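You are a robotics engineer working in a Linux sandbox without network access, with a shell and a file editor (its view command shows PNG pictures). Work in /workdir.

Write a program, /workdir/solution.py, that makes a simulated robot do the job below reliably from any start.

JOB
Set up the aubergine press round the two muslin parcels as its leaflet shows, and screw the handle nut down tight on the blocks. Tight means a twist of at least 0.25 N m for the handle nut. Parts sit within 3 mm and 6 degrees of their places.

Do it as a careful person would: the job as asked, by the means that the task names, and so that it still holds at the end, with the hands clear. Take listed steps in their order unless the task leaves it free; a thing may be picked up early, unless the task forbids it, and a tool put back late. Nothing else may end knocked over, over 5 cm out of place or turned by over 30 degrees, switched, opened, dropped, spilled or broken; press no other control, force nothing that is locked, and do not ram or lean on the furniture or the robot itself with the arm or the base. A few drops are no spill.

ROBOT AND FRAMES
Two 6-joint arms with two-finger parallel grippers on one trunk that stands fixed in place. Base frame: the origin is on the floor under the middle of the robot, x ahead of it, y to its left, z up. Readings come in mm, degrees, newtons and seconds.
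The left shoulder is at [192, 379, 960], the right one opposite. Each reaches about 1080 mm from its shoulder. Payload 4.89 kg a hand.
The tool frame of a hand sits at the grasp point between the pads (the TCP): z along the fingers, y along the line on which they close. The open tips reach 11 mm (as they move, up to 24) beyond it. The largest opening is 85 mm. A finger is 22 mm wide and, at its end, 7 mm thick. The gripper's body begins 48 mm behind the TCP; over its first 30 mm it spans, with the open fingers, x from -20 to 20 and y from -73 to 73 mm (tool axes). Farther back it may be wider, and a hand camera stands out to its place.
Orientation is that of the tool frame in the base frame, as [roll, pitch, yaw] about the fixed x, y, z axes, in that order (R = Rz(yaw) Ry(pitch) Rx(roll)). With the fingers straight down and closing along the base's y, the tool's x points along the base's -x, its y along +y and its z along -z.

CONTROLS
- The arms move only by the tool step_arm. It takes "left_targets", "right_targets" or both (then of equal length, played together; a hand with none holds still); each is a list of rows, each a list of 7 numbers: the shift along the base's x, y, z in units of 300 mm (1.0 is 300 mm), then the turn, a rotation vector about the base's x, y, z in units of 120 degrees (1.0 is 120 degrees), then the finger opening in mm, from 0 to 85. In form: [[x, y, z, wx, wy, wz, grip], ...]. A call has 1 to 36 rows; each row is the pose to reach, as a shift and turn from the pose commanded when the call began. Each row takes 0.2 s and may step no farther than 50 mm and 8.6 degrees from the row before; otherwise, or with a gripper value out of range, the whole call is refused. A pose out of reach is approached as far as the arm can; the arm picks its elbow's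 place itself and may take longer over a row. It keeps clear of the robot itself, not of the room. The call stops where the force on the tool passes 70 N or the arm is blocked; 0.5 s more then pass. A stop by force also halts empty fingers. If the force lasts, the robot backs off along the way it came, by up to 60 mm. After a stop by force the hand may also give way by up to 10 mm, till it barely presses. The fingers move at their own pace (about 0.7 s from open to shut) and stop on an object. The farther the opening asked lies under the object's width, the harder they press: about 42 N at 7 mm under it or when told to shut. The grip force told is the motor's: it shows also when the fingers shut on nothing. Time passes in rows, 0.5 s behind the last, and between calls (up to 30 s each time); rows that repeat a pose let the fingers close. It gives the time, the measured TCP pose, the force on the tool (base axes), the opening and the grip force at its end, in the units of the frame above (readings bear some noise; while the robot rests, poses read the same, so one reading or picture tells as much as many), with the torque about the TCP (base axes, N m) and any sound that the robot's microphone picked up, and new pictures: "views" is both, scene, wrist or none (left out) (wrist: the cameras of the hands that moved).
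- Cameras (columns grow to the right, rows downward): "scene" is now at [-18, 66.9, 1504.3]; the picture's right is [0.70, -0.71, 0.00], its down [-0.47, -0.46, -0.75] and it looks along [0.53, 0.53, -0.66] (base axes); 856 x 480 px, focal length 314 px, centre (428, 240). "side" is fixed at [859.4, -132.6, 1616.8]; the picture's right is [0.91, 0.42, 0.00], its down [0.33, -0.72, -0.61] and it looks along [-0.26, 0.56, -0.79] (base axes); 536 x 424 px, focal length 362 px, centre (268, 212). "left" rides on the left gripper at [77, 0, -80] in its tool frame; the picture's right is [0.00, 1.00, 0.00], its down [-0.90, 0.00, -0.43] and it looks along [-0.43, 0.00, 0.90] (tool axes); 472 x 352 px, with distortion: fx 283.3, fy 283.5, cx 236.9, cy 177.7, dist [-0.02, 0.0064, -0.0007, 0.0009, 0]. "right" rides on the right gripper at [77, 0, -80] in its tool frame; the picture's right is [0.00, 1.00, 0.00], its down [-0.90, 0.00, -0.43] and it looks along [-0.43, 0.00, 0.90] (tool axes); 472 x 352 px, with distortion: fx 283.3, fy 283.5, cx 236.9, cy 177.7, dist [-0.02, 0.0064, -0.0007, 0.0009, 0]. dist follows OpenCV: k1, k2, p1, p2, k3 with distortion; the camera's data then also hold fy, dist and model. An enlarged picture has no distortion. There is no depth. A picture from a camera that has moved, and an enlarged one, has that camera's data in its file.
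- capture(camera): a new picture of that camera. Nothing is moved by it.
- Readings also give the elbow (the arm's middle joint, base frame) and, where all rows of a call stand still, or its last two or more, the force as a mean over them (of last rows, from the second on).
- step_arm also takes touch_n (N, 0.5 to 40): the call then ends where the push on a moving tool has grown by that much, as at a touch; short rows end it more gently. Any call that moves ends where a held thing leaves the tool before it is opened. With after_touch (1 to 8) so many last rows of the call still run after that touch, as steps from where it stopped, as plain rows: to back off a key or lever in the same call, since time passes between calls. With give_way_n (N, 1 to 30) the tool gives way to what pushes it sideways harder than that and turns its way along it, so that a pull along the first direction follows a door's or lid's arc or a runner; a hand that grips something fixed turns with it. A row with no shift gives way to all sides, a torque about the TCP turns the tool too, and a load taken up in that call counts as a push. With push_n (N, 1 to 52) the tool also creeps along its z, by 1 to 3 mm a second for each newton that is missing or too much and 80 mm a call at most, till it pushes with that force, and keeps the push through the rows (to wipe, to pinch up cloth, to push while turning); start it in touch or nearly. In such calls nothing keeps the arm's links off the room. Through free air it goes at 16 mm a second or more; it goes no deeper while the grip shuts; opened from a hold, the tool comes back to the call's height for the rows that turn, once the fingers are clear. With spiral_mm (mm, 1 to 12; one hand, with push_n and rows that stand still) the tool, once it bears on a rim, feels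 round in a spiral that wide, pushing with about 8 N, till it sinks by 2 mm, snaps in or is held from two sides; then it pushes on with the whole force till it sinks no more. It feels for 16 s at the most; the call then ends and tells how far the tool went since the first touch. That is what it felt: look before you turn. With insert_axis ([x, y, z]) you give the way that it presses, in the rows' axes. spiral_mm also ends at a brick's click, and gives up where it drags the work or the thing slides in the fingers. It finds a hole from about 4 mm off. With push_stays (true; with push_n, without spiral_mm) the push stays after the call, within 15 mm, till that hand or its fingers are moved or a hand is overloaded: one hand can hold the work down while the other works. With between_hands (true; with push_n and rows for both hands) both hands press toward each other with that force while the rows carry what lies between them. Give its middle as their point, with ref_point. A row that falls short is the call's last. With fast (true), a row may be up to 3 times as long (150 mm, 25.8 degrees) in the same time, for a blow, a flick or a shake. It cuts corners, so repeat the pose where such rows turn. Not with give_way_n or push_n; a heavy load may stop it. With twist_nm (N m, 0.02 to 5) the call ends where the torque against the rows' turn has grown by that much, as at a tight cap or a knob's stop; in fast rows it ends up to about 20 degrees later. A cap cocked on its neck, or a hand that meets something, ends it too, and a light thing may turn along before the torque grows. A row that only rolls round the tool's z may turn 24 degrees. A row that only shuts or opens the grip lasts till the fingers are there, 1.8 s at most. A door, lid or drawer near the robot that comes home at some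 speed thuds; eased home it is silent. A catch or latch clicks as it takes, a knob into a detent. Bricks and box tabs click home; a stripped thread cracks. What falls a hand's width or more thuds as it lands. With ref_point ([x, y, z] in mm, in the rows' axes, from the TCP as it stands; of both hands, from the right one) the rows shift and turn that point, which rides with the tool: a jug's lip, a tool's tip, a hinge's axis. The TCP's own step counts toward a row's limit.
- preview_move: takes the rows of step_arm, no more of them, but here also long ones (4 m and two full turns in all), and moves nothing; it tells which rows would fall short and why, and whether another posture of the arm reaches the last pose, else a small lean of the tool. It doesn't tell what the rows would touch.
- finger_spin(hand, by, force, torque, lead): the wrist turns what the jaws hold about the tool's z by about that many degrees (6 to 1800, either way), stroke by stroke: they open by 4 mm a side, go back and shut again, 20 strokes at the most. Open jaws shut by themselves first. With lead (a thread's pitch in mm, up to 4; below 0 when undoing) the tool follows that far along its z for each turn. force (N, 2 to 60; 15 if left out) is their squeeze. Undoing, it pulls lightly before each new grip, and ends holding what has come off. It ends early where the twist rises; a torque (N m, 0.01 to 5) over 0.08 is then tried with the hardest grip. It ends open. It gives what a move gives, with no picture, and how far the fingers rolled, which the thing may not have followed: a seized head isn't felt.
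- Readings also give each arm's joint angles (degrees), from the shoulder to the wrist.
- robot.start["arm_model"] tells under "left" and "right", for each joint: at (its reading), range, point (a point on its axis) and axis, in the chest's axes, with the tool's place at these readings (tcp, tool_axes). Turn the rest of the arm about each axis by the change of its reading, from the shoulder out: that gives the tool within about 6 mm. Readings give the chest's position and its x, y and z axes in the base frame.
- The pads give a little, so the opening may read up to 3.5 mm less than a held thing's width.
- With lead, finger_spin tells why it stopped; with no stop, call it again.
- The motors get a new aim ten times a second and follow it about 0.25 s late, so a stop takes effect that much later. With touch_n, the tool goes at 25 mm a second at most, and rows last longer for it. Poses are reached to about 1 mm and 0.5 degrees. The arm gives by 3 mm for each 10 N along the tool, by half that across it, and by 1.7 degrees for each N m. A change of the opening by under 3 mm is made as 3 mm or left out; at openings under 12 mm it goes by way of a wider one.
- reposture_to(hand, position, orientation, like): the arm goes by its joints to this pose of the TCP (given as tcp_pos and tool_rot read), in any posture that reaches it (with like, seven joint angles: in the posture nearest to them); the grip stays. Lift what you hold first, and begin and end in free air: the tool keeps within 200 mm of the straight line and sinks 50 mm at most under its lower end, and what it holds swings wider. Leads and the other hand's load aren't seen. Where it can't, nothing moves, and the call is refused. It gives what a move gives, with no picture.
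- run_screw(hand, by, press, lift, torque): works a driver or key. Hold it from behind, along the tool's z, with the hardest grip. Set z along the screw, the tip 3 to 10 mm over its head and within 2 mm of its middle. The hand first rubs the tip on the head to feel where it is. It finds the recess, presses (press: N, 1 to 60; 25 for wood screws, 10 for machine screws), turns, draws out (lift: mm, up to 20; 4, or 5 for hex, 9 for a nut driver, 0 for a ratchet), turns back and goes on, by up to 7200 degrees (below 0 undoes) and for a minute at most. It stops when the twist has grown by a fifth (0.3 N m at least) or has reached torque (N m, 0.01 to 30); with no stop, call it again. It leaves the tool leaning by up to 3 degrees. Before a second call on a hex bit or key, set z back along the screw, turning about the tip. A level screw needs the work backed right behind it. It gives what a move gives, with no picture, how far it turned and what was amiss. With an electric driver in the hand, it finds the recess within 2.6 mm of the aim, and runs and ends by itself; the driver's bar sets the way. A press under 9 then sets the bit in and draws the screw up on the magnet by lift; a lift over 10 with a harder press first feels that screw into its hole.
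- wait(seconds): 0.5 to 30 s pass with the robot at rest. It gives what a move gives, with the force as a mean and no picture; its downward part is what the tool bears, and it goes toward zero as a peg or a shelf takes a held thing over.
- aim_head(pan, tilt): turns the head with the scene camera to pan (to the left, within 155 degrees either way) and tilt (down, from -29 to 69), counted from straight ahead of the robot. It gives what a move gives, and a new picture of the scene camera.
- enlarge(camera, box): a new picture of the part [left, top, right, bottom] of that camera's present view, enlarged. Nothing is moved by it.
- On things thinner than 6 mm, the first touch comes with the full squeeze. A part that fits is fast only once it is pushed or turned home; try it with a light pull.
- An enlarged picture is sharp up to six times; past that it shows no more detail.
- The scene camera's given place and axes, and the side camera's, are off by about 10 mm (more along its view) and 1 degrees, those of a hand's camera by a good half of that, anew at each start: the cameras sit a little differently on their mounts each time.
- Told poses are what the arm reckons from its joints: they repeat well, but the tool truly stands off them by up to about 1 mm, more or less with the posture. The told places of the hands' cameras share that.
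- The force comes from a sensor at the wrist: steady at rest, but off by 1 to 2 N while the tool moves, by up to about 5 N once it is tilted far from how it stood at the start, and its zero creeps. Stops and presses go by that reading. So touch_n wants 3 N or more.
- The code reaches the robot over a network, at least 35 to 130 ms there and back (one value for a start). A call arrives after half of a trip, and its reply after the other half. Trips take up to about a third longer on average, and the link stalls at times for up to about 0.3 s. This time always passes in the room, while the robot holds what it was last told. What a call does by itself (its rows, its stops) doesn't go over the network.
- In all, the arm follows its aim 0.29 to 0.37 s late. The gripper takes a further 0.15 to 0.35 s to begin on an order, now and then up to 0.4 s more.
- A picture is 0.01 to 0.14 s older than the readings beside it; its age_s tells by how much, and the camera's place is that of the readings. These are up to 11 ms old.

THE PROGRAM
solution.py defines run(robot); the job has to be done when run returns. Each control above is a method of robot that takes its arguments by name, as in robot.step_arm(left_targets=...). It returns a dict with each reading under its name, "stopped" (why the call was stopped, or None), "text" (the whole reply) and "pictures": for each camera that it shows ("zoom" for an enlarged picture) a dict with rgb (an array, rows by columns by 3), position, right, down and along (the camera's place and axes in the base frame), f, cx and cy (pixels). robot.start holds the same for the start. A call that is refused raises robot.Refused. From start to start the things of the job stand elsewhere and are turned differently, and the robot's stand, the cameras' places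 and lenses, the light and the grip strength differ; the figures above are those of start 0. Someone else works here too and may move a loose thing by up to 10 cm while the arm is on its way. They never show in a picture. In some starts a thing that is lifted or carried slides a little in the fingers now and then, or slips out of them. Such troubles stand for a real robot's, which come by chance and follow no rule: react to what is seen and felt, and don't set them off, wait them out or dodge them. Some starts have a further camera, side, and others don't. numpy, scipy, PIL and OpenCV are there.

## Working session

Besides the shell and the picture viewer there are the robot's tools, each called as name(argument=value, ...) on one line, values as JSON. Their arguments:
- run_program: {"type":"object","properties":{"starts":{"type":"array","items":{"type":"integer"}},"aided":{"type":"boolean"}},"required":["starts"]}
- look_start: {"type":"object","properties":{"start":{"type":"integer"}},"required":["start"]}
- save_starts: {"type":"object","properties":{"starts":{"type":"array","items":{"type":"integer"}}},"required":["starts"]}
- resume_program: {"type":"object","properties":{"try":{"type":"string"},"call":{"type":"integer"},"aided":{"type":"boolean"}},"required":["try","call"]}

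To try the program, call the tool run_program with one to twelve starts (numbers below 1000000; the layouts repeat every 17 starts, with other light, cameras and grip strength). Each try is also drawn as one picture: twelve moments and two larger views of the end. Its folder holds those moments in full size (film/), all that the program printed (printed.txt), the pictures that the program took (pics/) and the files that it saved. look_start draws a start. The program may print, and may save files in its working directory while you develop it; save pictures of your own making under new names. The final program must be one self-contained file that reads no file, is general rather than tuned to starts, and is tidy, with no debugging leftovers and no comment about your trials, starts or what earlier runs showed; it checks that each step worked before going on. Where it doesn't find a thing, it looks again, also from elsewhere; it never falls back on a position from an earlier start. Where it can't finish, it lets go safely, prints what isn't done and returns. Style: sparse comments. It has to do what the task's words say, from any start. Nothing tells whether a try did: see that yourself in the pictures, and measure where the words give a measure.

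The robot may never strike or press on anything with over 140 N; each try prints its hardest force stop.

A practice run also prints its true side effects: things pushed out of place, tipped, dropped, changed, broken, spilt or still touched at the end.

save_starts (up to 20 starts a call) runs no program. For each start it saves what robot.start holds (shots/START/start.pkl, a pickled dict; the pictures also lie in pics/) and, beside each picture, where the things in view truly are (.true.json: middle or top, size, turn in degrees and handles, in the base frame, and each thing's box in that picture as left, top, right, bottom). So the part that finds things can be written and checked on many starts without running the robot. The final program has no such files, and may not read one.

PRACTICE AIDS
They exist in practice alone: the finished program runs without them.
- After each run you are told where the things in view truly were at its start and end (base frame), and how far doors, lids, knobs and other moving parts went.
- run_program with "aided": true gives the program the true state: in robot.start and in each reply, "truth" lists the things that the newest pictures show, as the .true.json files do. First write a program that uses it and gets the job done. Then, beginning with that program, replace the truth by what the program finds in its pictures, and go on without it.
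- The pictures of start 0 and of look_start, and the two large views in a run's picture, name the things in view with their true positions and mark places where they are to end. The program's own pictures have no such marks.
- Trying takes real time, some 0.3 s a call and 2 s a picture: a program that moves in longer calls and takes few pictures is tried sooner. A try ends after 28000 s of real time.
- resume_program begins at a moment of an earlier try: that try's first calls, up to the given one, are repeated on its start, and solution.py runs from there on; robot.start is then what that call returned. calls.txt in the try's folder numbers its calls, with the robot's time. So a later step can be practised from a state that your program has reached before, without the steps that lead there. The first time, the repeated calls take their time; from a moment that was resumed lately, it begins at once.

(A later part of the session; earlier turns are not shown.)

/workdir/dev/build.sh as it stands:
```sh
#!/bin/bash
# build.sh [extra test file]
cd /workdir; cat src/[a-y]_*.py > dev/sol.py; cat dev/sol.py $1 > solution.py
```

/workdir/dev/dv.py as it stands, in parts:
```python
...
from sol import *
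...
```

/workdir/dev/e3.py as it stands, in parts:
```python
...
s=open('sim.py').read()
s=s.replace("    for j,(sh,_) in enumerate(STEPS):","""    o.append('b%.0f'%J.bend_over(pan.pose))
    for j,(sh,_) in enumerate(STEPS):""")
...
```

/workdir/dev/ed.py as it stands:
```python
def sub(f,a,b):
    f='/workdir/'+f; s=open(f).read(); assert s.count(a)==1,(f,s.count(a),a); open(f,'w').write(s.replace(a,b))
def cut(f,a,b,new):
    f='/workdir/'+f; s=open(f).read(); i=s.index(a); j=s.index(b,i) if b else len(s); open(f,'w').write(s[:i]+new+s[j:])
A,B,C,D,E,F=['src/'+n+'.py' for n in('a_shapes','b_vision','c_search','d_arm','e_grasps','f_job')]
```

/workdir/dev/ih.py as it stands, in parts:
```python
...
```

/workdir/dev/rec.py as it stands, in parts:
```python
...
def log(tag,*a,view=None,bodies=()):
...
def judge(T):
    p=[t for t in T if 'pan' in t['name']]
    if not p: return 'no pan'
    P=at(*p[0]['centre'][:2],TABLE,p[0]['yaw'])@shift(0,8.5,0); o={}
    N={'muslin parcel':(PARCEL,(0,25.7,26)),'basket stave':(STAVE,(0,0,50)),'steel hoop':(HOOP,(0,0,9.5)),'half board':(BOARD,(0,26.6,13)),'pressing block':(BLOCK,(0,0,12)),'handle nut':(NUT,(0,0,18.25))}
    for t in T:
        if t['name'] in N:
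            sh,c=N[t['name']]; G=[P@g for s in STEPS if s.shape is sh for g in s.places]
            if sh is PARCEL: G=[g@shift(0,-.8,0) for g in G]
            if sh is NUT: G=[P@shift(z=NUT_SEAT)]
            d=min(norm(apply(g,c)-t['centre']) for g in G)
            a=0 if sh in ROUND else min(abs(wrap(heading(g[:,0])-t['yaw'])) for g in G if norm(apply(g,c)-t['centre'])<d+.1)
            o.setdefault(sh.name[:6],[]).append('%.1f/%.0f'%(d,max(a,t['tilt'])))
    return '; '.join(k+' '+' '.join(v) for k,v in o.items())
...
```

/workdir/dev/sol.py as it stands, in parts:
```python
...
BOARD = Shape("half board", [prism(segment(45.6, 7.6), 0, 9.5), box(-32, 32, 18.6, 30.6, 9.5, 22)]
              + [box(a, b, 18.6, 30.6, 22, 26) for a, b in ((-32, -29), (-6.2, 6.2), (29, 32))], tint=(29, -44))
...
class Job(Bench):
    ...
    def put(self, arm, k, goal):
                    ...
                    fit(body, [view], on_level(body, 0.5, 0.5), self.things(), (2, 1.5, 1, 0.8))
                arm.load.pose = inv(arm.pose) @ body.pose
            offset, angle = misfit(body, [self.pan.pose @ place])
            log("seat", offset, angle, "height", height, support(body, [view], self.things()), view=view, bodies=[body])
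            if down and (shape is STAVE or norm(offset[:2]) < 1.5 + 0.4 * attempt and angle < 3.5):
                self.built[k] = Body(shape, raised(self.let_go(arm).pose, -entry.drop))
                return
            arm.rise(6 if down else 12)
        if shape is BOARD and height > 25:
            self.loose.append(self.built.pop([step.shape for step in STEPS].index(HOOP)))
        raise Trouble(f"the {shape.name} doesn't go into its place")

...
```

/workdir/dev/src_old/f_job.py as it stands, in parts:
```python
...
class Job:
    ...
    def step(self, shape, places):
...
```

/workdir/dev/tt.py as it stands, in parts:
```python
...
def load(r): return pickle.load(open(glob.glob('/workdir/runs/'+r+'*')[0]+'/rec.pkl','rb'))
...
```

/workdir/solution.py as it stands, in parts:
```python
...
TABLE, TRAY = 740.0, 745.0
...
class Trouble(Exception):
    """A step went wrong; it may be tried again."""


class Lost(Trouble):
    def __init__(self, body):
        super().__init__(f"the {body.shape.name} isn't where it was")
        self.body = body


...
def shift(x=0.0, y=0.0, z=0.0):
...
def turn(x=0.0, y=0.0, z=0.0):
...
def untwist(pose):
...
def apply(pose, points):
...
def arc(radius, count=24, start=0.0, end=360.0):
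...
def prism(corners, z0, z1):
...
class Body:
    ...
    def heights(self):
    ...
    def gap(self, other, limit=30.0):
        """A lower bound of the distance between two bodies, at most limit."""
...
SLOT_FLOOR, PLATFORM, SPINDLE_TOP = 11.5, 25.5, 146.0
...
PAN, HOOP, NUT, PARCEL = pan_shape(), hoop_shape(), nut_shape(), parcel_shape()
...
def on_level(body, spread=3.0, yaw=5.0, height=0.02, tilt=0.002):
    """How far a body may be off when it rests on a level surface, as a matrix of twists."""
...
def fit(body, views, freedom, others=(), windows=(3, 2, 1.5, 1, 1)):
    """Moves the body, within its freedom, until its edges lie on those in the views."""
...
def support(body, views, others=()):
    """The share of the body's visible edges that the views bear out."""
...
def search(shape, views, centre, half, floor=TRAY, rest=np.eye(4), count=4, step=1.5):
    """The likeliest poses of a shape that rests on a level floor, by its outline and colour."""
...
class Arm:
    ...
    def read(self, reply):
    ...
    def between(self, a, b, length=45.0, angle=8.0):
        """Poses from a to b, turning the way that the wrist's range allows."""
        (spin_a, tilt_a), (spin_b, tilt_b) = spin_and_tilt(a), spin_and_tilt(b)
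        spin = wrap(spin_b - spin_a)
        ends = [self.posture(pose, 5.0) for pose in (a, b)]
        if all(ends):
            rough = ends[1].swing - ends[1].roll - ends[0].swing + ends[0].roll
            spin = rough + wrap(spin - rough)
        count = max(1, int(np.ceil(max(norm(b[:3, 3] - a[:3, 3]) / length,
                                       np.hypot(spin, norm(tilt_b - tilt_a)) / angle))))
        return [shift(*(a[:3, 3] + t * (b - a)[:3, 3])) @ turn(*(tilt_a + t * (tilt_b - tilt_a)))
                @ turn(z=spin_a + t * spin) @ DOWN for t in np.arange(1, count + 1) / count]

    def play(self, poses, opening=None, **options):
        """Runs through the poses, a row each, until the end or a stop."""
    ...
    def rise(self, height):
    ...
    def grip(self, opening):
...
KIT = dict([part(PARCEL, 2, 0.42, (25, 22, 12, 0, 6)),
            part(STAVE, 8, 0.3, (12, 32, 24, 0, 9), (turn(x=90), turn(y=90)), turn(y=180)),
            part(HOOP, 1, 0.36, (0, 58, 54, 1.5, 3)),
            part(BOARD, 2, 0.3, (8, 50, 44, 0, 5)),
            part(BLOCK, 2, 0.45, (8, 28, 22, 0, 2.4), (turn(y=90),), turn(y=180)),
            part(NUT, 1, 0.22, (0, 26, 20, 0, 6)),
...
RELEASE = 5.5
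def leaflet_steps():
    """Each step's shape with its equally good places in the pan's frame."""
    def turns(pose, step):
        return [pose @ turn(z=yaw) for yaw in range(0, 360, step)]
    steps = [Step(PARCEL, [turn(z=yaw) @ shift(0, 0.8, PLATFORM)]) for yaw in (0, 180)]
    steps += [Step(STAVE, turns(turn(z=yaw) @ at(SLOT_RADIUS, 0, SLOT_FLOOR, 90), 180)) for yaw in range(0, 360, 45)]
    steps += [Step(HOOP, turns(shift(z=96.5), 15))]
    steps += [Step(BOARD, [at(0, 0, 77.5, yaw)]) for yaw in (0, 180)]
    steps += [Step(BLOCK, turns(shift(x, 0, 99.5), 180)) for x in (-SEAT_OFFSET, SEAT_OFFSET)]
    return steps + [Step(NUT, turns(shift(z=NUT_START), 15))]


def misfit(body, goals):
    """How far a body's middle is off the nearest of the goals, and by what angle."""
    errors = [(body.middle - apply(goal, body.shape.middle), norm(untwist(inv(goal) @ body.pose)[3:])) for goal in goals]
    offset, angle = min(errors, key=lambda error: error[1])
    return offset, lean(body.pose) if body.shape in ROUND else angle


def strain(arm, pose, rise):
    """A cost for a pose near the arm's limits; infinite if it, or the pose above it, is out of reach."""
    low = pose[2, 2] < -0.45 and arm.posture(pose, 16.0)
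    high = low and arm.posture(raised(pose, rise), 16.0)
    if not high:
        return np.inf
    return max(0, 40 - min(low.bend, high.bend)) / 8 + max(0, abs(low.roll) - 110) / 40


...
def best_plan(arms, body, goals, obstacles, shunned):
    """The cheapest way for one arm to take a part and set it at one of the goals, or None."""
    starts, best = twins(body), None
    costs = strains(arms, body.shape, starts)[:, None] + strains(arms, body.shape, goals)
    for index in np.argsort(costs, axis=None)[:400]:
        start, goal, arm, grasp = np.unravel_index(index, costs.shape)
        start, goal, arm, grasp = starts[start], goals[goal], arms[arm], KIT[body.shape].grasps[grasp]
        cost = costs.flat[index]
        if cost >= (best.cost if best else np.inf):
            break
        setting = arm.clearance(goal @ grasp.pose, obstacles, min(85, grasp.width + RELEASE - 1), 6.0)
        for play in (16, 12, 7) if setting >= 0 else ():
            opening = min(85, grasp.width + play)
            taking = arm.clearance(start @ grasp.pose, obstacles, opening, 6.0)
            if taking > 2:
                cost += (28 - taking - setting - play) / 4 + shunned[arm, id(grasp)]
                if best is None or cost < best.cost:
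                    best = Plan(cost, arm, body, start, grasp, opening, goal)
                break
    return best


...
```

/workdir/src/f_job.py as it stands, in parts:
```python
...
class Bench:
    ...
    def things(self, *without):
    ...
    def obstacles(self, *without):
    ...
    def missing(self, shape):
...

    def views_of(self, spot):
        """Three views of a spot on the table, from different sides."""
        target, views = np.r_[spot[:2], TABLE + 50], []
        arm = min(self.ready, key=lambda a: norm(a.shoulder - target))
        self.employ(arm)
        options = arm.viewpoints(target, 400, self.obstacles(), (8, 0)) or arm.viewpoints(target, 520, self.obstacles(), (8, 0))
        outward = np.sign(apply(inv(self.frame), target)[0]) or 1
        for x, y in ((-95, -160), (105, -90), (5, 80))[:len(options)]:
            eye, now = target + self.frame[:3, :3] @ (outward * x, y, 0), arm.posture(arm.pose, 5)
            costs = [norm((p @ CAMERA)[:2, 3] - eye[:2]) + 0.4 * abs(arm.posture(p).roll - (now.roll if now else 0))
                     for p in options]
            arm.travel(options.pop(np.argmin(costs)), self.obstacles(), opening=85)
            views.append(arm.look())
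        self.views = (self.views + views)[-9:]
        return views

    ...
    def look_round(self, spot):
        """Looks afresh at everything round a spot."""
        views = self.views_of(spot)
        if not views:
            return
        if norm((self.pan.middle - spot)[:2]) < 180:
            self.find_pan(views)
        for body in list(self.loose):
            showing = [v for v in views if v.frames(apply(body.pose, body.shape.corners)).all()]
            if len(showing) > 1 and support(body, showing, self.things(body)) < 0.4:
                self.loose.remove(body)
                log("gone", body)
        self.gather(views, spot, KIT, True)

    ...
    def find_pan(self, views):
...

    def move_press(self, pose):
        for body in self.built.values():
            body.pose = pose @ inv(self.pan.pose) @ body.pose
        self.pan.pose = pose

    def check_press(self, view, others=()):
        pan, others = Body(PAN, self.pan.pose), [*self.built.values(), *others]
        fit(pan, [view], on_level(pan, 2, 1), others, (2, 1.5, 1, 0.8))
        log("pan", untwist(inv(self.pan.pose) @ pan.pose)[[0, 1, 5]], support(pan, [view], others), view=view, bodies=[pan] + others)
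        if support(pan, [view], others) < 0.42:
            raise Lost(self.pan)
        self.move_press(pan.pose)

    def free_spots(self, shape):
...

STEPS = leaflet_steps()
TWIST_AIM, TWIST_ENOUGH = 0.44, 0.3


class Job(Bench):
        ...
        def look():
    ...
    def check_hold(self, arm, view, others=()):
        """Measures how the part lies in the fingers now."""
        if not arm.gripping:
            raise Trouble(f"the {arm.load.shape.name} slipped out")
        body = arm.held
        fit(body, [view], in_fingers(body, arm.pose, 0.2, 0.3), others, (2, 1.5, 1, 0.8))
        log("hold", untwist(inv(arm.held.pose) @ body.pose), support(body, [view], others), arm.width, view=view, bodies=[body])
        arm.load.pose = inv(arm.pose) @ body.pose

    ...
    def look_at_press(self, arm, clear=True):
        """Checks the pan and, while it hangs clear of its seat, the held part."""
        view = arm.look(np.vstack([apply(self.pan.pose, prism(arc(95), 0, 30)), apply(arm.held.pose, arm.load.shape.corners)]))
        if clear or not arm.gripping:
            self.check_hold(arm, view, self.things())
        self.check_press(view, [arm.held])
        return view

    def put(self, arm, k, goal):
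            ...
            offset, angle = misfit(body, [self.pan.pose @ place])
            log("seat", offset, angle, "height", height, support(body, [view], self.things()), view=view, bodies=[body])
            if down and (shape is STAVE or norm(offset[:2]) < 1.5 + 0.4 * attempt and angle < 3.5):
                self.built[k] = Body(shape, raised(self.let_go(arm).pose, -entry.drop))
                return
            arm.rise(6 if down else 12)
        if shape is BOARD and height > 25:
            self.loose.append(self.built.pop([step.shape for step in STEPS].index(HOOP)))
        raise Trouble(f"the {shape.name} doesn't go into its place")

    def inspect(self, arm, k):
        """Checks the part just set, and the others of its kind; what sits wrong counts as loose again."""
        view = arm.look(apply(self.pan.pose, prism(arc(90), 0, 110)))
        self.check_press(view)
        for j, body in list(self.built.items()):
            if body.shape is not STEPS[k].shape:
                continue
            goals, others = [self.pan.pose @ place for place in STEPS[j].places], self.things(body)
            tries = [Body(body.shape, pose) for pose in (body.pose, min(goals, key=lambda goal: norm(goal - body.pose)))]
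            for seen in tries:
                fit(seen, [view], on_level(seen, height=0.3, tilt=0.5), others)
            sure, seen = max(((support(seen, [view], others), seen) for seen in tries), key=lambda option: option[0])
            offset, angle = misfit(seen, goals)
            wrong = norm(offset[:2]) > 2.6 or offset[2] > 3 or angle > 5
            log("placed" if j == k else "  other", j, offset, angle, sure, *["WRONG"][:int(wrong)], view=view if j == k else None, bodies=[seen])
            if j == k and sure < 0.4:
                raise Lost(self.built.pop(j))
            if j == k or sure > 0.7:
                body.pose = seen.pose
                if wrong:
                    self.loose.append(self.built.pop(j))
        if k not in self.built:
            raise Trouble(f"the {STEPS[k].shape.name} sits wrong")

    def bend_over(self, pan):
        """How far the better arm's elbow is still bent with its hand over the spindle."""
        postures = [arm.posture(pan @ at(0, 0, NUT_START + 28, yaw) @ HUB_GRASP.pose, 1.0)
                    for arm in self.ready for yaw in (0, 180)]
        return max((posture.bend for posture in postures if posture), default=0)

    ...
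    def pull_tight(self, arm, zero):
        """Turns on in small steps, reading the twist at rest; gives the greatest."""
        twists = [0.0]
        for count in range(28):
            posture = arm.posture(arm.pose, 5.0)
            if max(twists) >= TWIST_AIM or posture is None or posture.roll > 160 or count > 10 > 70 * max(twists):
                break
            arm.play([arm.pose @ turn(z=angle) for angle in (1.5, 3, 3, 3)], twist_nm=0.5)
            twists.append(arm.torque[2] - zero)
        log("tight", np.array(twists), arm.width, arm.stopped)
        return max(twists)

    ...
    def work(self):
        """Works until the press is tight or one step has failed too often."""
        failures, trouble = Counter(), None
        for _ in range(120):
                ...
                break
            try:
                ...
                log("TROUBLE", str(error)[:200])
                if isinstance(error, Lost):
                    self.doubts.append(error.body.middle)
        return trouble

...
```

```bash
cd /workdir/dev; for r in 016_start3 017_start5 017_start7 015_start1 015_start9 014_start1 014_start9; do echo $r $(python ch.py $r 2>/dev/null | grep parcel | cut -c1-60 | head -4); grep -E "placed [01] |other 0 " ../runs/$r/log.txt | cut -c1-80; grep " cal " ../runs/$r/log.txt | tail -1 | sed 's/.*pan/pan/'; done; cat tt.py
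```

```text
016_start3 53 +parcel -0.6,26.5,52 y1 t0 69 +parcel 0.3,-24.5,52 y-180 t0 72 ~parcel -0.6,26.5,52 y3 t0
  56  131s placed 0 [-0.54  0.36  0.03] 0.82 1.00
  72  161s   other 0 [ 0.49 -1.15  0.01] 0.25 0.74
  72  161s placed 1 [ 0.98 -0.11  0.03] 0.19 0.96
pan(799.5,-112.2,812.5|-90.7 lean 0.0)
017_start5 54 +parcel 0.8,25.7,52 y0 t0 70 +parcel -0.4,-25.6,52 y-180 t0 73 ~parcel 0.8,25.7,52 y2 t0
  57  136s placed 0 [-0.74  0.05  0.1 ] 0.44 0.90
  73  166s   other 0 [ 0.3  -0.94 -0.02] 0.79 0.80
  73  166s placed 1 [-0.09  0.42  0.08] 0.09 0.97
pan(819.3,26.9,812.5|-82.5 lean 0.0)
017_start7 53 +parcel -0.0,25.2,52 y0 t0 67 +parcel 0.4,-24.8,52 y-180 t0 70 ~parcel -0.4,27.2,52 y3 t0
  56  144s placed 0 [-0.54  0.17  0.05] 0.51 0.97
  70  172s   other 0 [ 0.95 -1.35  0.02] 1.00 0.82
  70  172s placed 1 [ 0.82 -0.42  0.07] 0.38 0.94
pan(828.9,-71.1,812.5|-102.2 lean 0.0)
015_start1 52 +parcel 2.2,24.4,52 y0 t0 68 +parcel 0.4,-24.5,52 y-179 t0 71 ~parcel 2.2,26.4,52 y-6 t0 297 ~parcel 1.3,27.5,52 y-6 t0
  55  129s placed 0 [-0.79  0.22  0.09] 1.01 0.85
  71  157s   other 0 [ 0.26 -1.06  0.09] 1.84 0.55
  71  157s placed 1 [-0.04 -0.17 -0.05] 1.18 0.94
pan(761.3,-116.5,812.5|-88.4 lean 0.0)
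015_start9 58 +parcel -10.8,25.2,52 y-1 t1 82 ~parcel -0.6,25.2,52 y0 t0 126 +parcel -1.9,-23.4,52 y-179 t0 129 ~parcel -1.2,27.4,52 y-5 t0
  85  188s placed 0 [ 0.82 -0.72 -0.02] 0.61 0.98
 129  274s   other 0 [-1.25  0.4   0.03] 1.09 0.53
 129  274s placed 1 [-0.89 -0.51  0.06] 0.23 0.80
pan(757.7,-66.6,812.5|101.4 lean 0.0)
014_start1 52 +parcel 4.2,25.4,52 y0 t0
  55  130s placed 0 [-0.47 -3.35 -1.05] 0.59 0.89 WRONG
pan(761.2,-116.4,812.5|-88.4 lean 0.0)
014_start9 53 +parcel -4.3,27.0,52 y0 t1
  56  131s placed 0 [ 0.36 -3.99 -1.22] 1.16 0.97 WRONG
pan(757.7,-66.8,812.5|101.5 lean 0.0)
# estimate vs truth for logged bodies
from dv import *
import glob
SH={s.name:s for s in (PAN,LEAFLET,STAVE,HOOP,PARCEL,BOARD,BLOCK,NUT)}
N={'stave':'basket stave','hoop':'steel hoop','parcel':'muslin parcel','half board':'half board','block':'pressing block','handle nut':'handle nut','pan':'red press pan'}
def load(r): return pickle.load(open(glob.glob('/workdir/runs/'+r+'*')[0]+'/rec.pkl','rb'))
def view(D,L):
    p=D['pics'][L['pic']]; m,c=D['arms'][p['cam']]; return View(p['pic'],m,p['w'],c)
def tru(D,L,b):
    T=[t for t in D['pics'][L['pic']]['truth'] or [] if t['name']==N[b.shape.name]]
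    return min(T,key=lambda t:norm(t['centre']-b.middle),default=None)
if __name__=='__main__':
    D=load(sys.argv[1])
    for L in D['logs']:
        if int(sys.argv[2])<=L['n']<=int(sys.argv[3]) and L['tag']!='pan':
            n,P=L['bodies'][0]; b=Body(SH[n],P); t=tru(D,L,b)
            if t: print(L['n'],L['tag'],n,'est-true',(b.middle-t['centre'])@P[:3,:3],'lean %.1f true %d'%(lean(P),t['tilt']),'yaw %.1f'%wrap(heading(P[:,0])-t['yaw'],180))
```

```bash
cd /workdir/dev; for r in 016_start3 017_start5 017_start7; do echo == $r; python ch.py $r 2>/dev/null | grep -E "hoop|board|block" | cut -c1-150; grep -E "placed (10|11|12|13|14|15) |JUDGE" ../runs/$r/log.txt | cut -c1-200; grep " cal " ../runs/$r/log.txt | tail -1 | sed 's/.*pan/pan/'; done; grep -n "hold\|seat" ../runs/016_start3/log.txt | head -0; python ih.py 016_start3 | grep "<"
```

```text
== 016_start3
210 +hoop -0.2,1.5,107 y-105 t0
213 ~hoop -0.2,1.5,105 y-105 t0
224 +board -0.6,27.5,91 y0 t0
238 +board 0.3,-26.5,91 y-180 t0
252 +block -17.2,0.2,112 y-179 t0
266 +block 17.8,1.8,112 y-179 t0
 213  439s placed 10 [ 0.39  0.48 -0.11] 0.20 1.00
 227  463s placed 11 [ 0.53 -0.2   0.17] 0.34 0.86
 241  485s placed 12 [ 0.28 -0.33 -0.04] 0.57 0.84
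 255  512s placed 13 [-0.28 -0.08 -0.02] 0.56 0.90
 269  534s placed 14 [ 0.41 -0.42 -0.01] 0.65 0.98
 284  560s placed 15 [ 0.67 -0.81  0.04] 0.22 0.79
 377  741s JUDGE stave 0.7/0 1.8/0 1.0/0 1.1/1 0.9/0 0.5/0 0.8/1 0.6/0; hoop 1.8/0; parcel 1.1/3 1.3/0; half b 1.2/0 0.6/0; block 1.4/1 1.9/1
pan(799.5,-112.2,812.5|-90.7 lean 0.0)
== 017_start5
197 +hoop 0.4,1.5,108 y-64 t0
200 ~hoop 0.4,1.5,105 y-64 t0
226 +board -0.1,26.9,91 y-1 t0
240 +board -0.4,-25.6,91 y179 t0
255 +block -17.0,-0.1,112 y0 t0
269 +block 16.5,1.3,112 y0 t0
 200  392s placed 10 [ 0.43  0.18 -0.06] 0.20 0.98
 229  446s placed 11 [0.13 0.25 0.18] 0.57 0.91
 243  467s placed 12 [ 0.8   0.02 -0.05] 0.22 0.78
 258  494s placed 13 [-0.   -0.17  0.01] 0.52 0.92
 272  519s placed 14 [0.76 0.09 0.03] 0.85 0.83
 287  546s placed 15 [-0.74 -0.24  0.02] 0.07 0.68
 423  802s JUDGE stave 1.7/1 1.0/0 1.6/1 0.6/0 1.1/0 0.7/0 1.3/1 0.7/0; hoop 1.9/0; parcel 1.2/3 1.2/0; half b 1.1/0 0.9/0; block 1.0/0 2.1/1
pan(819.3,26.9,812.5|-82.5 lean 0.0)
== 017_start7
195 +hoop 0.3,-0.3,106 y129 t1
198 ~hoop 1.1,0.9,106 y130 t0
210 +board -0.2,26.2,91 y0 t0
224 +board -0.4,-26.0,91 y-180 t0
238 +block -18.1,-0.1,112 y0 t0
252 +block 17.8,-0.6,112 y-180 t0
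405 ~block 16.0,-2.0,112 y179 t0
 198  404s placed 10 [ 0.24 -0.51 -0.08] 0.15 0.98
 213  431s placed 11 [-0.63  0.25  0.19] 0.34 0.94
 227  457s placed 12 [0.35 0.02 0.15] 0.41 0.90
 241  483s placed 13 [0.61 0.4  0.01] 0.20 0.85
 255  505s placed 14 [-0.12  0.11  0.  ] 0.45 0.91
 269  531s placed 15 [-0.18  0.22  0.06] 0.29 0.74
 419  830s JUDGE stave 1.0/0 0.9/0 0.9/1 1.0/0 0.7/1 0.6/180 0.9/1 1.2/0; hoop 1.7/0; parcel 1.1/1 1.6/3; half b 0.7/1 0.9/1; block 1.3/1 2.6/1
pan(828.9,-71.1,812.5|-102.2 lean 0.0)
134 stave L.91 L.85 H.90 H.84<2,-1,-1 t0> S.81 
162 stave L.82 L.87 H.80 H.75 S.67<-1,-0,2 t0>!2.1 
176 stave L.86 L.86 H.86 H.76<1,1,4 t0>!4.5 S.62<1,1,4 t0>!4.5 H.66<1,0,4 t0>!4.5 S.71<0,1,3 t1>!3.4 H.61<-0,0,3 t2>!3.1 S.78<0,1,2 t2>!2.0 
215 half b L.94 L.92 H.86 H.89<1,-0,1 t0> S.83 
```

```bash
cd /workdir; awk '$1>=372' runs/017_start7/log.txt | cut -c1-200; echo; grep -B8 -A3 TROUBLE runs/017_start5/log.txt | cut -c1-170 | tail -45
```

```text
 373  755s   STOP stopped in row 12 (right hand): the torque grew by the amount asked; the commanded pose is now the measured one
 389  784s   STOP stopped in row 4 (right hand): the torque grew by the amount asked; the commanded pose is now the measured one
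 390  785s   STOP stopped in row 3 (right hand): the torque grew by the amount asked; the commanded pose is now the measured one
 391  786s   STOP stopped in row 3 (right hand): the torque grew by the amount asked; the commanded pose is now the measured one
 392  787s   STOP stopped in row 3 (right hand): the torque grew by the amount asked; the commanded pose is now the measured one
 393  788s   STOP stopped in row 3 (right hand): the torque grew by the amount asked; the commanded pose is now the measured one
 394  789s   STOP stopped in row 3 (right hand): the torque grew by the amount asked; the commanded pose is now the measured one
 395  790s   STOP stopped in row 3 (right hand): the torque grew by the amount asked; the commanded pose is now the measured one
 396  792s   STOP stopped in row 3 (right hand): the torque grew by the amount asked; the commanded pose is now the measured one
 397  793s   STOP stopped in row 3 (right hand): the torque grew by the amount asked; the commanded pose is now the measured one
 398  794s   STOP stopped in row 3 (right hand): the torque grew by the amount asked; the commanded pose is now the measured one
 399  795s   STOP stopped in row 3 (right hand): the torque grew by the amount asked; the commanded pose is now the measured one
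 400  796s   STOP stopped in row 3 (right hand): the torque grew by the amount asked; the commanded pose is now the measured one
 401  797s   STOP stopped in row 3 (right hand): the torque grew by the amount asked; the commanded pose is now the measured one
 401  797s tight [ 0.    0.18  0.14  0.13  0.06  0.01  0.29  0.36  0.38  0.42  0.36  0.3   0.28  0.23  0.2   0.29 -0.1  -0.11 -0.13 -0.09 -0.05 -0.07 -0.02 -0.06 -0.07 -0.04 -0.01  0.03 -0.01] 29.90 s
 401  797s turn 124.63 [-0.2  0.6 -0.3] [ 0.   -0.03  0.03] 0.04 stopped in row 3 (right 
 405  803s pan [-0.09  0.29  0.04] 0.83
 405  803s nut [-0.37  0.57 -0.52  0.03  0.02 38.11] 124.11 0.64
 408  813s   STOP stopped in row 2 (right hand): the torque grew by the amount asked; the commanded pose is now the measured one
 415  825s tight [0.   0.15 0.17 0.1  0.02 0.04 0.34 0.46] 29.20 None
 415  825s turn 123.81 [-0.8  0.1 -0.1] [ 0.02 -0.13  0.52] 0.06 None
 419  830s end
 419  830s JUDGE stave 1.0/0 0.9/0 0.9/1 1.0/0 0.7/1 0.6/180 0.9/1 1.2/0; hoop 1.7/0; parcel 1.1/1 1.6/3; half b 0.7/1 0.9/1; block 1.3/1 2.6/1

 196  388s set [ 0.34  0.7  -0.44 -0.19  0.15  0.03] [ 0.1 -0.4 -2.2] [0.04 0.17 0.01] None
 197  388s pan [-0.03  0.07  0.17] 0.77
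 197  388s seat [0.89 0.02 0.6 ] 0.29 height 0.60 0.93
 200  392s pan [ 0.07 -0.06 -0.17] 0.76
 200  392s placed 10 [ 0.43  0.18 -0.06] 0.20 0.98
 200  392s === ck 11
 200  392s plan 11 half board(820.7,-299.2,758.0|-92.3 lean 0.0) right 7.00 12.40 28.40 4.26 direct
 203  400s look half board(820.5,-299.2,758.0|-92.4 lean 0.0) [-0.22 -0.02 -0.  ] 0.21
 204  402s TROUBLE the half board isn't where it was
 209  409s === ck 11
 215  418s found half board(892.6,-267.4,758.0|-94.1 lean 0.0) 2.11
 215  418s === ck 11
```

```bash
cd /workdir; grep -H " tight " runs/*/log.txt | cut -c1-230; for r in 016_start3 017_start5; do grep -E " (turn|nut|TROUBLE|STOP) " runs/$r/log.txt | tail -12 | cut -c1-170; done; cd dev; python - <<'E'
from tt import *
D=load('017_start7')
for n,k,kw,o in D['calls']:
    if 372<=n<=416 and 'right_tool_rot' in o: print(n,k,{a:b for a,b in kw.items() if 'targets' not in a},o['right_tool_rot'],o['right_tcp_pos'],o['right_torque'],o['right_force'],o['right_gripper_width'],(o['stopped'] or '')[:17])
E
```

```text
runs/015_start1/log.txt: 316  562s tight [0.   0.05 0.05 0.09 0.08 0.05 0.05 0.06 0.06 0.05 0.07 0.06] 30.80 None
runs/015_start1/log.txt: 334  590s tight [ 0.    0.01  0.03  0.03  0.04  0.04  0.05  0.04  0.05  0.04 -0.01  0.05] 31.10 None
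runs/016_start3/log.txt: 373  736s tight [0.   0.21 0.18 0.1  0.04 0.05 0.27 0.48] 29.30 None
runs/017_start5/log.txt: 405  771s tight [ 0.    0.    0.11  0.13  0.13  0.15  0.24  0.29  0.42  0.33  0.33  0.29  0.25  0.22  0.17 -0.25 -0.18 -0.15 -0.22 -0.09 -0.01 -0.03  0.01  0.02  0.01  0.01 -0.04  0.02  0.01] 29.90 stopped
runs/017_start5/log.txt: 419  798s tight [0.   0.21 0.2  0.14 0.07 0.03 0.27 0.5 ] 29.20 None
runs/017_start7/log.txt: 401  797s tight [ 0.    0.18  0.14  0.13  0.06  0.01  0.29  0.36  0.38  0.42  0.36  0.3   0.28  0.23  0.2   0.29 -0.1  -0.11 -0.13 -0.09 -0.05 -0.07 -0.02 -0.06 -0.07 -0.04 -0.01  0.03 -0.01] 29.90 stopped
runs/017_start7/log.txt: 415  825s tight [0.   0.15 0.17 0.1  0.02 0.04 0.34 0.46] 29.20 None
 331  654s turn 128.41 [ 1.7 -3.6  4.9] [0.04 0.25 0.08] 0.04 None
 335  660s nut [-0.44 -0.24  0.55 -0.   -0.   -0.09] 128.95 0.73
 338  668s turn 127.95 [ 3.3 -2.6  3.3] [-0.17  0.38  0.06] 0.01 None
 342  674s nut [-0.85  0.18 -0.15  0.    0.   -0.07] 127.80 0.77
 345  682s turn 126.60 [ 3.1 -3.2  1.5] [0.06 0.11 0.06] 0.03 None
 349  688s nut [-0.21  0.    0.51  0.    0.    0.04] 127.11 0.74
 352  696s turn 126.30 [ 2.6 -3.2  5. ] [-0.13  0.34  0.07] 0.02 None
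 356  702s nut [-0.31  0.11  0.1  -0.   -0.    0.07] 126.41 0.66
 359  710s turn 125.60 [ 1.4 -4.1  2.3] [ 0.17 -0.12  0.07] 0.03 None
 363  716s nut [-0.17 -0.06 -0.02 -0.   -0.01 -0.2 ] 125.57 0.72
 366  724s   STOP stopped in row 12 (right hand): the torque grew by the amount asked; the commanded pose is now the measured one
 373  736s turn 124.57 [ 2.  -0.7 -0.9] [0.1  0.28 0.49] 0.01 None
 398  764s   STOP stopped in row 3 (left hand): the torque grew by the amount asked; the commanded pose is now the measured one
 399  765s   STOP stopped in row 3 (left hand): the torque grew by the amount asked; the commanded pose is now the measured one
 400  766s   STOP stopped in row 3 (left hand): the torque grew by the amount asked; the commanded pose is now the measured one
 401  767s   STOP stopped in row 3 (left hand): the torque grew by the amount asked; the commanded pose is now the measured one
 402  768s   STOP stopped in row 3 (left hand): the torque grew by the amount asked; the commanded pose is now the measured one
 403  769s   STOP stopped in row 3 (left hand): the torque grew by the amount asked; the commanded pose is now the measured one
 404  770s   STOP stopped in row 3 (left hand): the torque grew by the amount asked; the commanded pose is now the measured one
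 405  771s   STOP stopped in row 3 (left hand): the torque grew by the amount asked; the commanded pose is now the measured one
 405  771s turn 125.17 [ 0.1 -0.7 -0.6] [ 0.14 -0.04  0.02] 0.01 stopped in row 3 (left h
 409  776s nut [ 0.2   0.37 -0.26  0.03  0.01 38.94] 124.90 0.58
 412  786s   STOP stopped in row 2 (left hand): the torque grew by the amount asked; the commanded pose is now the measured one
 419  798s turn 124.70 [ 0.1 -1.2 -0.1] [0.2  0.01 0.53] 0.03 None
372 step_arm {} [-180.0, 0.1, -55.0] [837.2, -72.4, 901.5] [-0.18, 0.17, 0.04] [-0.1, 0.6, 0.6] 29.9 
373 step_arm {'push_n': 4, 'twist_nm': 0.15} [-179.8, 0.0, 130.6] [838.1, -73.6, 900.8] [-0.01, -0.04, -0.25] [-0.6, 2.1, -0.2] 29.9 stopped in row 12
374 step_arm {'twist_nm': 0.5} [-179.9, 0.1, 129.2] [838.3, -73.8, 900.8] [-0.03, -0.16, 0.22] [0.2, 0.1, -0.5] 29.9 
375 step_arm {'twist_nm': 0.5} [-179.9, 0.1, 125.9] [838.2, -73.7, 900.7] [0.02, -0.07, 0.18] [-1.0, -0.1, 0.1] 29.9 
376 step_arm {'twist_nm': 0.5} [-179.9, 0.1, 123.3] [838.2, -73.7, 900.7] [-0.05, 0.01, 0.17] [-0.9, 0.0, 0.8] 29.5 
377 step_arm {'twist_nm': 0.5} [-179.9, 0.0, 119.9] [838.2, -73.8, 900.7] [-0.07, 0.04, 0.1] [-0.5, 0.2, -0.1] 29.5 
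378 step_arm {'twist_nm': 0.5} [-179.9, 0.0, 116.9] [838.2, -73.8, 900.8] [0.01, -0.16, 0.05] [-0.4, 0.4, -0.2] 29.2 
379 step_arm {'twist_nm': 0.5} [-179.9, 0.0, 114.1] [838.1, -73.8, 900.8] [-0.09, 0.2, 0.33] [-0.7, 0.2, 0.8] 29.2 
380 step_arm {'twist_nm': 0.5} [-179.9, 0.1, 111.4] [838.1, -73.7, 900.7] [-0.07, 0.13, 0.4] [0.1, 0.5, -0.4] 29.2 
381 step_arm {'twist_nm': 0.5} [-179.9, 0.1, 108.6] [838.0, -73.8, 900.7] [-0.06, 0.05, 0.42] [0.3, 0.2, -0.5] 29.2 
382 step_arm {'twist_nm': 0.5} [-179.8, 0.1, 105.4] [838.1, -73.8, 900.6] [-0.01, -0.06, 0.46] [-4.0, -0.4, -0.1] 29.5 
383 step_arm {'twist_nm': 0.5} [-179.8, 0.0, 102.5] [838.1, -73.9, 900.6] [-0.07, 0.01, 0.4] [-1.3, 0.2, 0.5] 29.5 
384 step_arm {'twist_nm': 0.5} [-179.8, 0.4, 99.5] [838.0, -73.9, 900.6] [-0.05, -0.36, 0.34] [-0.6, 0.7, 0.0] 29.9 
385 step_arm {'twist_nm': 0.5} [-179.8, 0.4, 96.3] [838.4, -74.3, 900.2] [-0.02, -0.26, 0.32] [-3.8, -0.7, -0.1] 29.9 
386 step_arm {'twist_nm': 0.5} [-179.8, 0.3, 93.4] [838.3, -74.3, 900.2] [0.01, -0.26, 0.27] [-1.0, 0.2, -0.3] 29.9 
387 step_arm {'twist_nm': 0.5} [-179.8, 0.3, 90.3] [838.3, -74.5, 900.2] [-0.02, -0.25, 0.24] [-4.1, -0.3, -0.2] 29.9 
388 step_arm {'twist_nm': 0.5} [-179.6, 0.4, 87.4] [838.3, -73.8, 900.2] [-0.05, 0.1, 0.33] [-3.4, 0.9, 0.7] 29.5 
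389 step_arm {'twist_nm': 0.5} [-179.8, 0.4, 85.8] [838.1, -73.4, 900.5] [-0.01, -0.02, -0.06] [-0.5, 0.9, -0.6] 29.9 stopped in row 4 
390 step_arm {'twist_nm': 0.5} [-179.7, 0.4, 85.4] [838.1, -73.3, 900.5] [-0.02, 0.05, -0.07] [0.0, 0.9, -0.6] 29.9 stopped in row 3 
391 step_arm {'twist_nm': 0.5} [-179.7, 0.4, 85.0] [838.1, -73.3, 900.5] [-0.03, -0.09, -0.09] [-0.1, 0.7, -0.7] 29.9 stopped in row 3 
392 step_arm {'twist_nm': 0.5} [-179.8, 0.4, 84.9] [838.1, -73.2, 900.5] [-0.14, -0.31, -0.05] [-0.3, 0.9, -0.5] 29.9 stopped in row 3 
393 step_arm {'twist_nm': 0.5} [-179.8, 0.4, 84.6] [838.1, -73.2, 900.5] [-0.06, 0.08, -0.01] [-0.5, 0.7, 0.4] 29.9 stopped in row 3 
394 step_arm {'twist_nm': 0.5} [-179.8, 0.4, 84.4] [838.1, -73.2, 900.5] [-0.02, -0.09, -0.03] [0.0, 0.6, -0.5] 29.9 stopped in row 3 
395 step_arm {'twist_nm': 0.5} [-179.8, 0.4, 84.0] [838.1, -73.2, 900.5] [-0.07, -0.23, 0.02] [-0.3, 0.3, -0.3] 29.9 stopped in row 3 
396 step_arm {'twist_nm': 0.5} [-179.8, 0.4, 83.9] [838.0, -73.2, 900.5] [-0.11, -0.25, -0.02] [-0.1, 0.6, -0.5] 29.9 stopped in row 3 
397 step_arm {'twist_nm': 0.5} [-179.8, 0.4, 83.5] [838.0, -73.2, 900.4] [-0.02, -0.14, -0.03] [0.0, 0.3, -0.7] 29.9 stopped in row 3 
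398 step_arm {'twist_nm': 0.5} [-179.8, 0.4, 83.4] [838.0, -73.2, 900.4] [-0.07, -0.23, 0.0] [-0.2, 0.6, -0.4] 29.9 stopped in row 3 
399 step_arm {'twist_nm': 0.5} [-179.8, 0.4, 83.0] [838.0, -73.2, 900.4] [-0.07, -0.11, 0.03] [-0.1, 0.6, -0.4] 29.9 stopped in row 3 
400 step_arm {'twist_nm': 0.5} [-179.9, 0.4, 82.9] [838.0, -73.2, 900.4] [-0.04, 0.08, 0.07] [-0.6, 0.5, 0.2] 29.9 stopped in row 3 
401 step_arm {'twist_nm': 0.5} [-179.9, 0.4, 82.6] [838.0, -73.2, 900.4] [0.0, -0.03, 0.03] [-0.2, 0.6, -0.3] 29.9 stopped in row 3 
402 step_arm {} [-179.9, 0.4, 82.7] [838.0, -73.2, 900.5] [-0.02, -0.05, 0.03] [-0.2, 0.3, -0.4] 43.2 
403 step_arm {} [-179.9, 0.4, 82.7] [838.3, -73.2, 928.5] [-0.03, -0.07, 0.02] [-0.3, 0.3, -0.3] 43.2 
404 step_arm {} [-180.0, -0.4, -96.9] [838.3, -73.2, 928.5] [0.0, -0.06, 0.02] [-0.4, 0.2, -0.6] 43.2 
406 step_arm {'touch_n': 6.0} [180.0, -0.1, -59.2] [837.5, -71.9, 900.3] [-0.03, -0.08, 0.05] [-0.4, 0.4, -0.5] 43.2 
407 step_arm {} [179.9, -0.1, -59.2] [837.2, -72.1, 900.3] [-0.22, 0.26, 0.06] [-1.8, -0.2, 0.7] 29.9 
408 step_arm {'push_n': 4, 'twist_nm': 0.15} [-180.0, -0.1, -60.6] [837.3, -72.1, 900.0] [-0.03, -0.03, -0.29] [-0.4, 0.4, -0.2] 29.9 stopped in row 2 
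409 step_arm {'twist_nm': 0.5} [-180.0, -0.1, -61.9] [837.3, -72.0, 900.1] [-0.01, -0.17, 0.21] [0.0, 1.0, 0.2] 29.9 
410 step_arm {'twist_nm': 0.5} [-180.0, -0.1, -65.0] [837.3, -72.0, 900.0] [-0.08, 0.07, 0.23] [-0.2, 0.5, 0.1] 29.9 
411 step_arm {'twist_nm': 0.5} [-180.0, -0.1, -68.0] [837.4, -72.0, 900.0] [0.15, -0.24, 0.16] [-0.4, -0.1, -0.3] 29.5 
412 step_arm {'twist_nm': 0.5} [180.0, -0.1, -71.0] [837.5, -72.1, 900.0] [0.01, -0.2, 0.08] [0.3, 0.1, -0.3] 29.2 
413 step_arm {'twist_nm': 0.5} [-180.0, -0.1, -74.3] [837.5, -71.9, 900.1] [-0.07, -0.01, 0.1] [0.2, 0.6, -0.4] 29.2 
414 step_arm {'twist_nm': 0.5} [180.0, -0.1, -76.6] [837.5, -71.7, 900.1] [0.0, -0.09, 0.4] [0.4, 0.9, -0.4] 29.2 
415 step_arm {'twist_nm': 0.5} [180.0, -0.1, -79.4] [837.6, -71.7, 900.0] [0.02, -0.13, 0.52] [-0.8, 0.1, -0.1] 29.2 
416 step_arm {} [-180.0, -0.1, -80.4] [837.6, -71.7, 900.1] [-0.05, -0.05, 0.04] [-0.2, 0.5, 0.0] 42.1 
```

```bash
cd /workdir/dev; cp -r ../src src_017; cat > e18.py <<'E'
from ed import *
sub(A,'''    """A step went wrong; it may be tried again."""


class Lost(Trouble):
    def __init__(self, body):
        super().__init__(f"the {body.shape.name} isn't where it was")
        self.body = body
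''','''    """A step went wrong; it may be tried again after a fresh look at the spot."""

    def __init__(self, message, spot=None):
        super().__init__(message)
        self.spot = spot


class Lost(Trouble):
    def __init__(self, body):
        super().__init__(f"the {body.shape.name} isn't where it was", body.middle)
''')
sub(D,'''        count = max(1, int(np.ceil(max(norm(b[:3, 3] - a[:3, 3]) / length,
                                       np.hypot(spin, norm(tilt_b - tilt_a)) / angle))))
''','''        count = max(1, int(np.ceil(max(norm((b - a)[:3, 3]) / length, (abs(spin) + norm(tilt_b - tilt_a)) / angle))))
''')
sub(E,'shift(0, 0.8, PLATFORM)','shift(0, 1.6, PLATFORM)')
sub(E,'''        for play in (16, 12, 7) if setting >= 0 else ():''','''        for play in (16, 12, 7, 4) if setting >= 0 else ():''')
sub(E,'''            if taking > 2:
''','''            if taking > min(2, play - 3.5):
''')
sub(F,'''    def views_of(self, spot):
        """Three views of a spot on the table, from different sides."""''','''    def views_of(self, spot, points=None):
        """Three views of a spot on the table from different sides, enlarged to the points if there are any."""''')
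sub(F,'''            views.append(arm.look())
        self.views = (self.views + views)[-9:]
        return views''','''            views.append(arm.look(points))
        if points is None:
            self.views = (self.views + views)[-9:]
        return views''')
sub(F,'''        if norm((self.pan.middle - spot)[:2]) < 180:
            self.find_pan(views)
        for body in list(self.loose):
            showing''','''        if norm((self.pan.middle - spot)[:2]) < 180:
            self.find_pan(views)
            self.review()
        for body in [body for body in self.loose if not in_press(body)]:
            showing''')
sub(F,'''    def check_press(self, view, others=()):
        pan, others = Body(PAN, self.pan.pose), [*self.built.values(), *others]
        fit(pan, [view], on_level(pan, 2, 1), others, (2, 1.5, 1, 0.8))
        log("pan", untwist(inv(self.pan.pose) @ pan.pose)[[0, 1, 5]], support(pan, [view], others), view=view, bodies=[pan] + others)
        if support(pan, [view], others) < 0.42:
            raise Lost(self.pan)
        self.move_press(pan.pose)
''','''    def check_press(self, *views, held=()):
        pan, others = Body(PAN, self.pan.pose), [*filter(in_press, self.things(self.pan)), *held]
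        fit(pan, views, on_level(pan, 2, 1), others, (2, 1.5, 1, 0.8))
        log("pan", untwist(inv(self.pan.pose) @ pan.pose)[[0, 1, 5]], support(pan, views, others), view=views[0], bodies=[pan] + others)
        if support(pan, views, others) < 0.42:
            raise Lost(self.pan)
        self.move_press(pan.pose)

    def places(self, k):
        return [self.pan.pose @ place for place in STEPS[k].places]

    def sight_in_press(self, shape, views):
        """Forgets the parts of a shape in the press, and gives those that the views show there."""
        known = [body for body in self.things() if body.shape is shape and in_press(body)]
        self.built = {k: body for k, body in self.built.items() if body not in known}
        self.loose = [body for body in self.loose if body not in known]
        places = [self.places(k)[0] for k, step in enumerate(STEPS) if step.shape is shape]
        tries = [Body(shape, pose) for pose in places + [body.pose for body in known]]
        tries += search(shape, views, self.pan.middle, 110, places[0][2, 3], count=KIT[shape].count + 1)
        ranked, found = [], []
        for body in tries:
            others = self.things() + [other for other in known if other.gap(body) > -1]
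            fit(body, views, on_level(body, height=1, tilt=1), others, (3, 2, 1.5, 1))
            ranked.append((support(body, views, others), body))
        for merit, body in sorted(ranked, key=lambda option: -option[0]):
            if all(body.gap(other) > -1 for other in found):
                log("  in press", body, merit, *misfit(body, [min((p for k, s in enumerate(STEPS) if s.shape is shape for p in self.places(k)), key=lambda p: norm(p - body.pose))]), "*" * int(merit > 0.55))
                found += [body] if merit > 0.55 else []
        return found[:self.missing(shape)]

    def review(self):
        """Works out afresh which of the topmost parts sit in their places; those that sit wrong count as loose."""
        views = self.views_of(self.pan.middle, apply(self.pan.pose, prism(arc(95), 0, 150)))
        first = min(k for k in range(len(STEPS) + 1) if k not in self.built)
        if len(views) < 2 or first == len(STEPS):
            return
        self.check_press(*views)
        shape, found = STEPS[first].shape, self.sight_in_press(STEPS[first].shape, views)
        if first and not found:
            shape, found = STEPS[first - 1].shape, self.sight_in_press(STEPS[first - 1].shape, views)
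        self.loose += found
        for body, k in product(found, [k for k, step in enumerate(STEPS) if step.shape is shape]):
            error = disorder(body, self.places(k))
            if error < 1 or error < 1.5 and not best_plan(self.ready, body, self.places(k), self.obstacles(body), Counter()):
                self.loose.remove(body)
                self.built[k] = body
        log("review", len(self.built), len(self.loose), view=views[0], bodies=found)
''')
sub(F,"self.check_press(view, [arm.held])","self.check_press(view, held=[arm.held])")
sub(F,'''    def move_press(self, pose):
        for body in self.built.values():
''','''    def move_press(self, pose):
        for body in filter(in_press, self.things(self.pan)):
''')
sub(F,'''STEPS = leaflet_steps()
TWIST_AIM, TWIST_ENOUGH = 0.44, 0.3
''','''TWIST_AIM, TWIST_ENOUGH = 0.39, 0.3
''')
sub(E,'''def misfit(body, goals):''','''STEPS = leaflet_steps()


def misfit(body, goals):''')
sub(E,'''def strain(arm, pose, rise):''','''def disorder(body, goals):
    """Over 1 where a part sits too far off its place, or nearly so."""
    offset, angle = misfit(body, goals)
    return max(norm(offset[:2]) / 2.6, abs(offset[2]) / 3, angle / 5)


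def in_press(body):
    return body.heights[0] > TRAY + 3


def strain(arm, pose, rise):''')
sub(E,'''    errors = [(body.middle - apply(goal, body.shape.middle), norm(untwist(inv(goal) @ body.pose)[3:])) for goal in goals]
''','''    errors = [(body.middle - apply(goal, body.shape.middle), norm(untwist(inv(goal) @ body.pose)[3:])) for goal in goals]
''')
sub(F,'''        raise Trouble(f"the {shape.name} doesn't go into its place")''','''        raise Trouble(f"the {shape.name} doesn't go into its place", self.pan.middle)''')
cut(F,'''    def inspect(self, arm, k):''','''    def bend_over''','''    def inspect(self, arm, k):
        """Checks the part just set, and the others of its kind."""
        view, right = arm.look(apply(self.pan.pose, prism(arc(90), 0, 110))), True
        self.check_press(view)
        for j, body in self.built.items():
            if body.shape is STEPS[k].shape:
                goals, others = self.places(j), self.things(body)
                tries = [Body(body.shape, pose) for pose in (body.pose, min(goals, key=lambda goal: norm(goal - body.pose)))]
                for seen in tries:
                    fit(seen, [view], on_level(seen, yaw=2, height=0.3, tilt=0.5), others)
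                sure, seen = max(((support(seen, [view], others), seen) for seen in tries), key=lambda option: option[0])
                log("placed" if j == k else "  other", j, *misfit(seen, goals), sure, *["WRONG"][:int(disorder(seen, goals) > 1)], view=view if j == k else None, bodies=[seen])
                if j == k or sure > 0.7:
                    body.pose = seen.pose
                    right = right and sure > 0.5 and disorder(seen, goals) < 1
        if not right:
            raise Trouble(f"a {STEPS[k].shape.name} seems to sit wrong", self.pan.middle)

''')
sub(F,'''        for count in range(28):
            posture = arm.posture(arm.pose, 5.0)
            if max(twists) >= TWIST_AIM or posture is None or posture.roll > 160 or count > 10 > 70 * max(twists):
                break
            arm.play([arm.pose @ turn(z=angle) for angle in (1.5, 3, 3, 3)], twist_nm=0.5)
            twists.append(arm.torque[2] - zero)
''','''        for _ in range(10):
            arm.play([arm.pose @ turn(z=angle) for angle in (1.5, 3, 3, 3)], twist_nm=0.5)
            twists.append(arm.torque[2] - zero)
            if twists[-1] >= TWIST_AIM or arm.stopped:
                break
''')
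sub(F,'''                if isinstance(error, Lost):
                    self.doubts.append(error.body.middle)
''','''                if getattr(error, "spot", None) is not None:
                    self.doubts.append(error.spot)
''')
sub(F,'''        body = arm.held
        arm.grip(arm.width + RELEASE)
''','''        body = arm.held
        arm.grip(arm.width + RELEASE - 1.5 * (body.shape is PARCEL))
''')
E
python e18.py; sed -i 's/G=\[g@shift(0,-.8,0) for g in G\]/G=[g@shift(0,-1.6,0) for g in G]/; s/P=at(\*p\[0\]\[.centre.\]\[:2\],TABLE,p\[0\]\[.yaw.\])@shift(0,8.5,0)/&/; s/(HOOP,(0,0,9.5))/(HOOP,(0,0,8.7))/' rec.py
cat > t_rev.py <<'E'

_insp=Job.inspect
def _inspect(self,arm,k):
    _insp(self,arm,k)
    if k in (0,1,2,5,8,9,10,11,12,13,14): self.review()
Job.inspect=_inspect
_lg=Job.let_go
def _let(self,arm):
    if arm.load.shape is PARCEL and len(self.built)==1:
        body=arm.held; arm.grip(arm.width+4); arm.load=None; arm.look(apply(self.pan.pose,prism(arc(90),0,60))); log('opened',arm.width)
        arm.rise(60); return body
    return _lg(self,arm)
Job.let_go=_let
E
cat rec.py t_rev.py > t_all.py; ./build.sh dev/t_all.py; cd ..; python -c "import ast;ast.parse(open('solution.py').read())"; grep -n "hoop\|HOOP" src/f_job.py | head
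```

```text
129:        for x, shapes in ((-265, (STAVE, HOOP)), (265, (PARCEL, BOARD, BLOCK, NUT))):
267:        below = [body for body in self.built.values() if shape is HOOP and body.shape is STAVE]
397:            self.loose.append(self.built.pop([step.shape for step in STEPS].index(HOOP)))
```

```bash
cd /workdir/dev; python - <<'E'
from ed import *
cut(F,'''        if shape is BOARD and height > 25:''','''        raise Trouble(f"the {shape.name} doesn't go''','')
E
./build.sh dev/t_all.py
```

```text
(no output)
```

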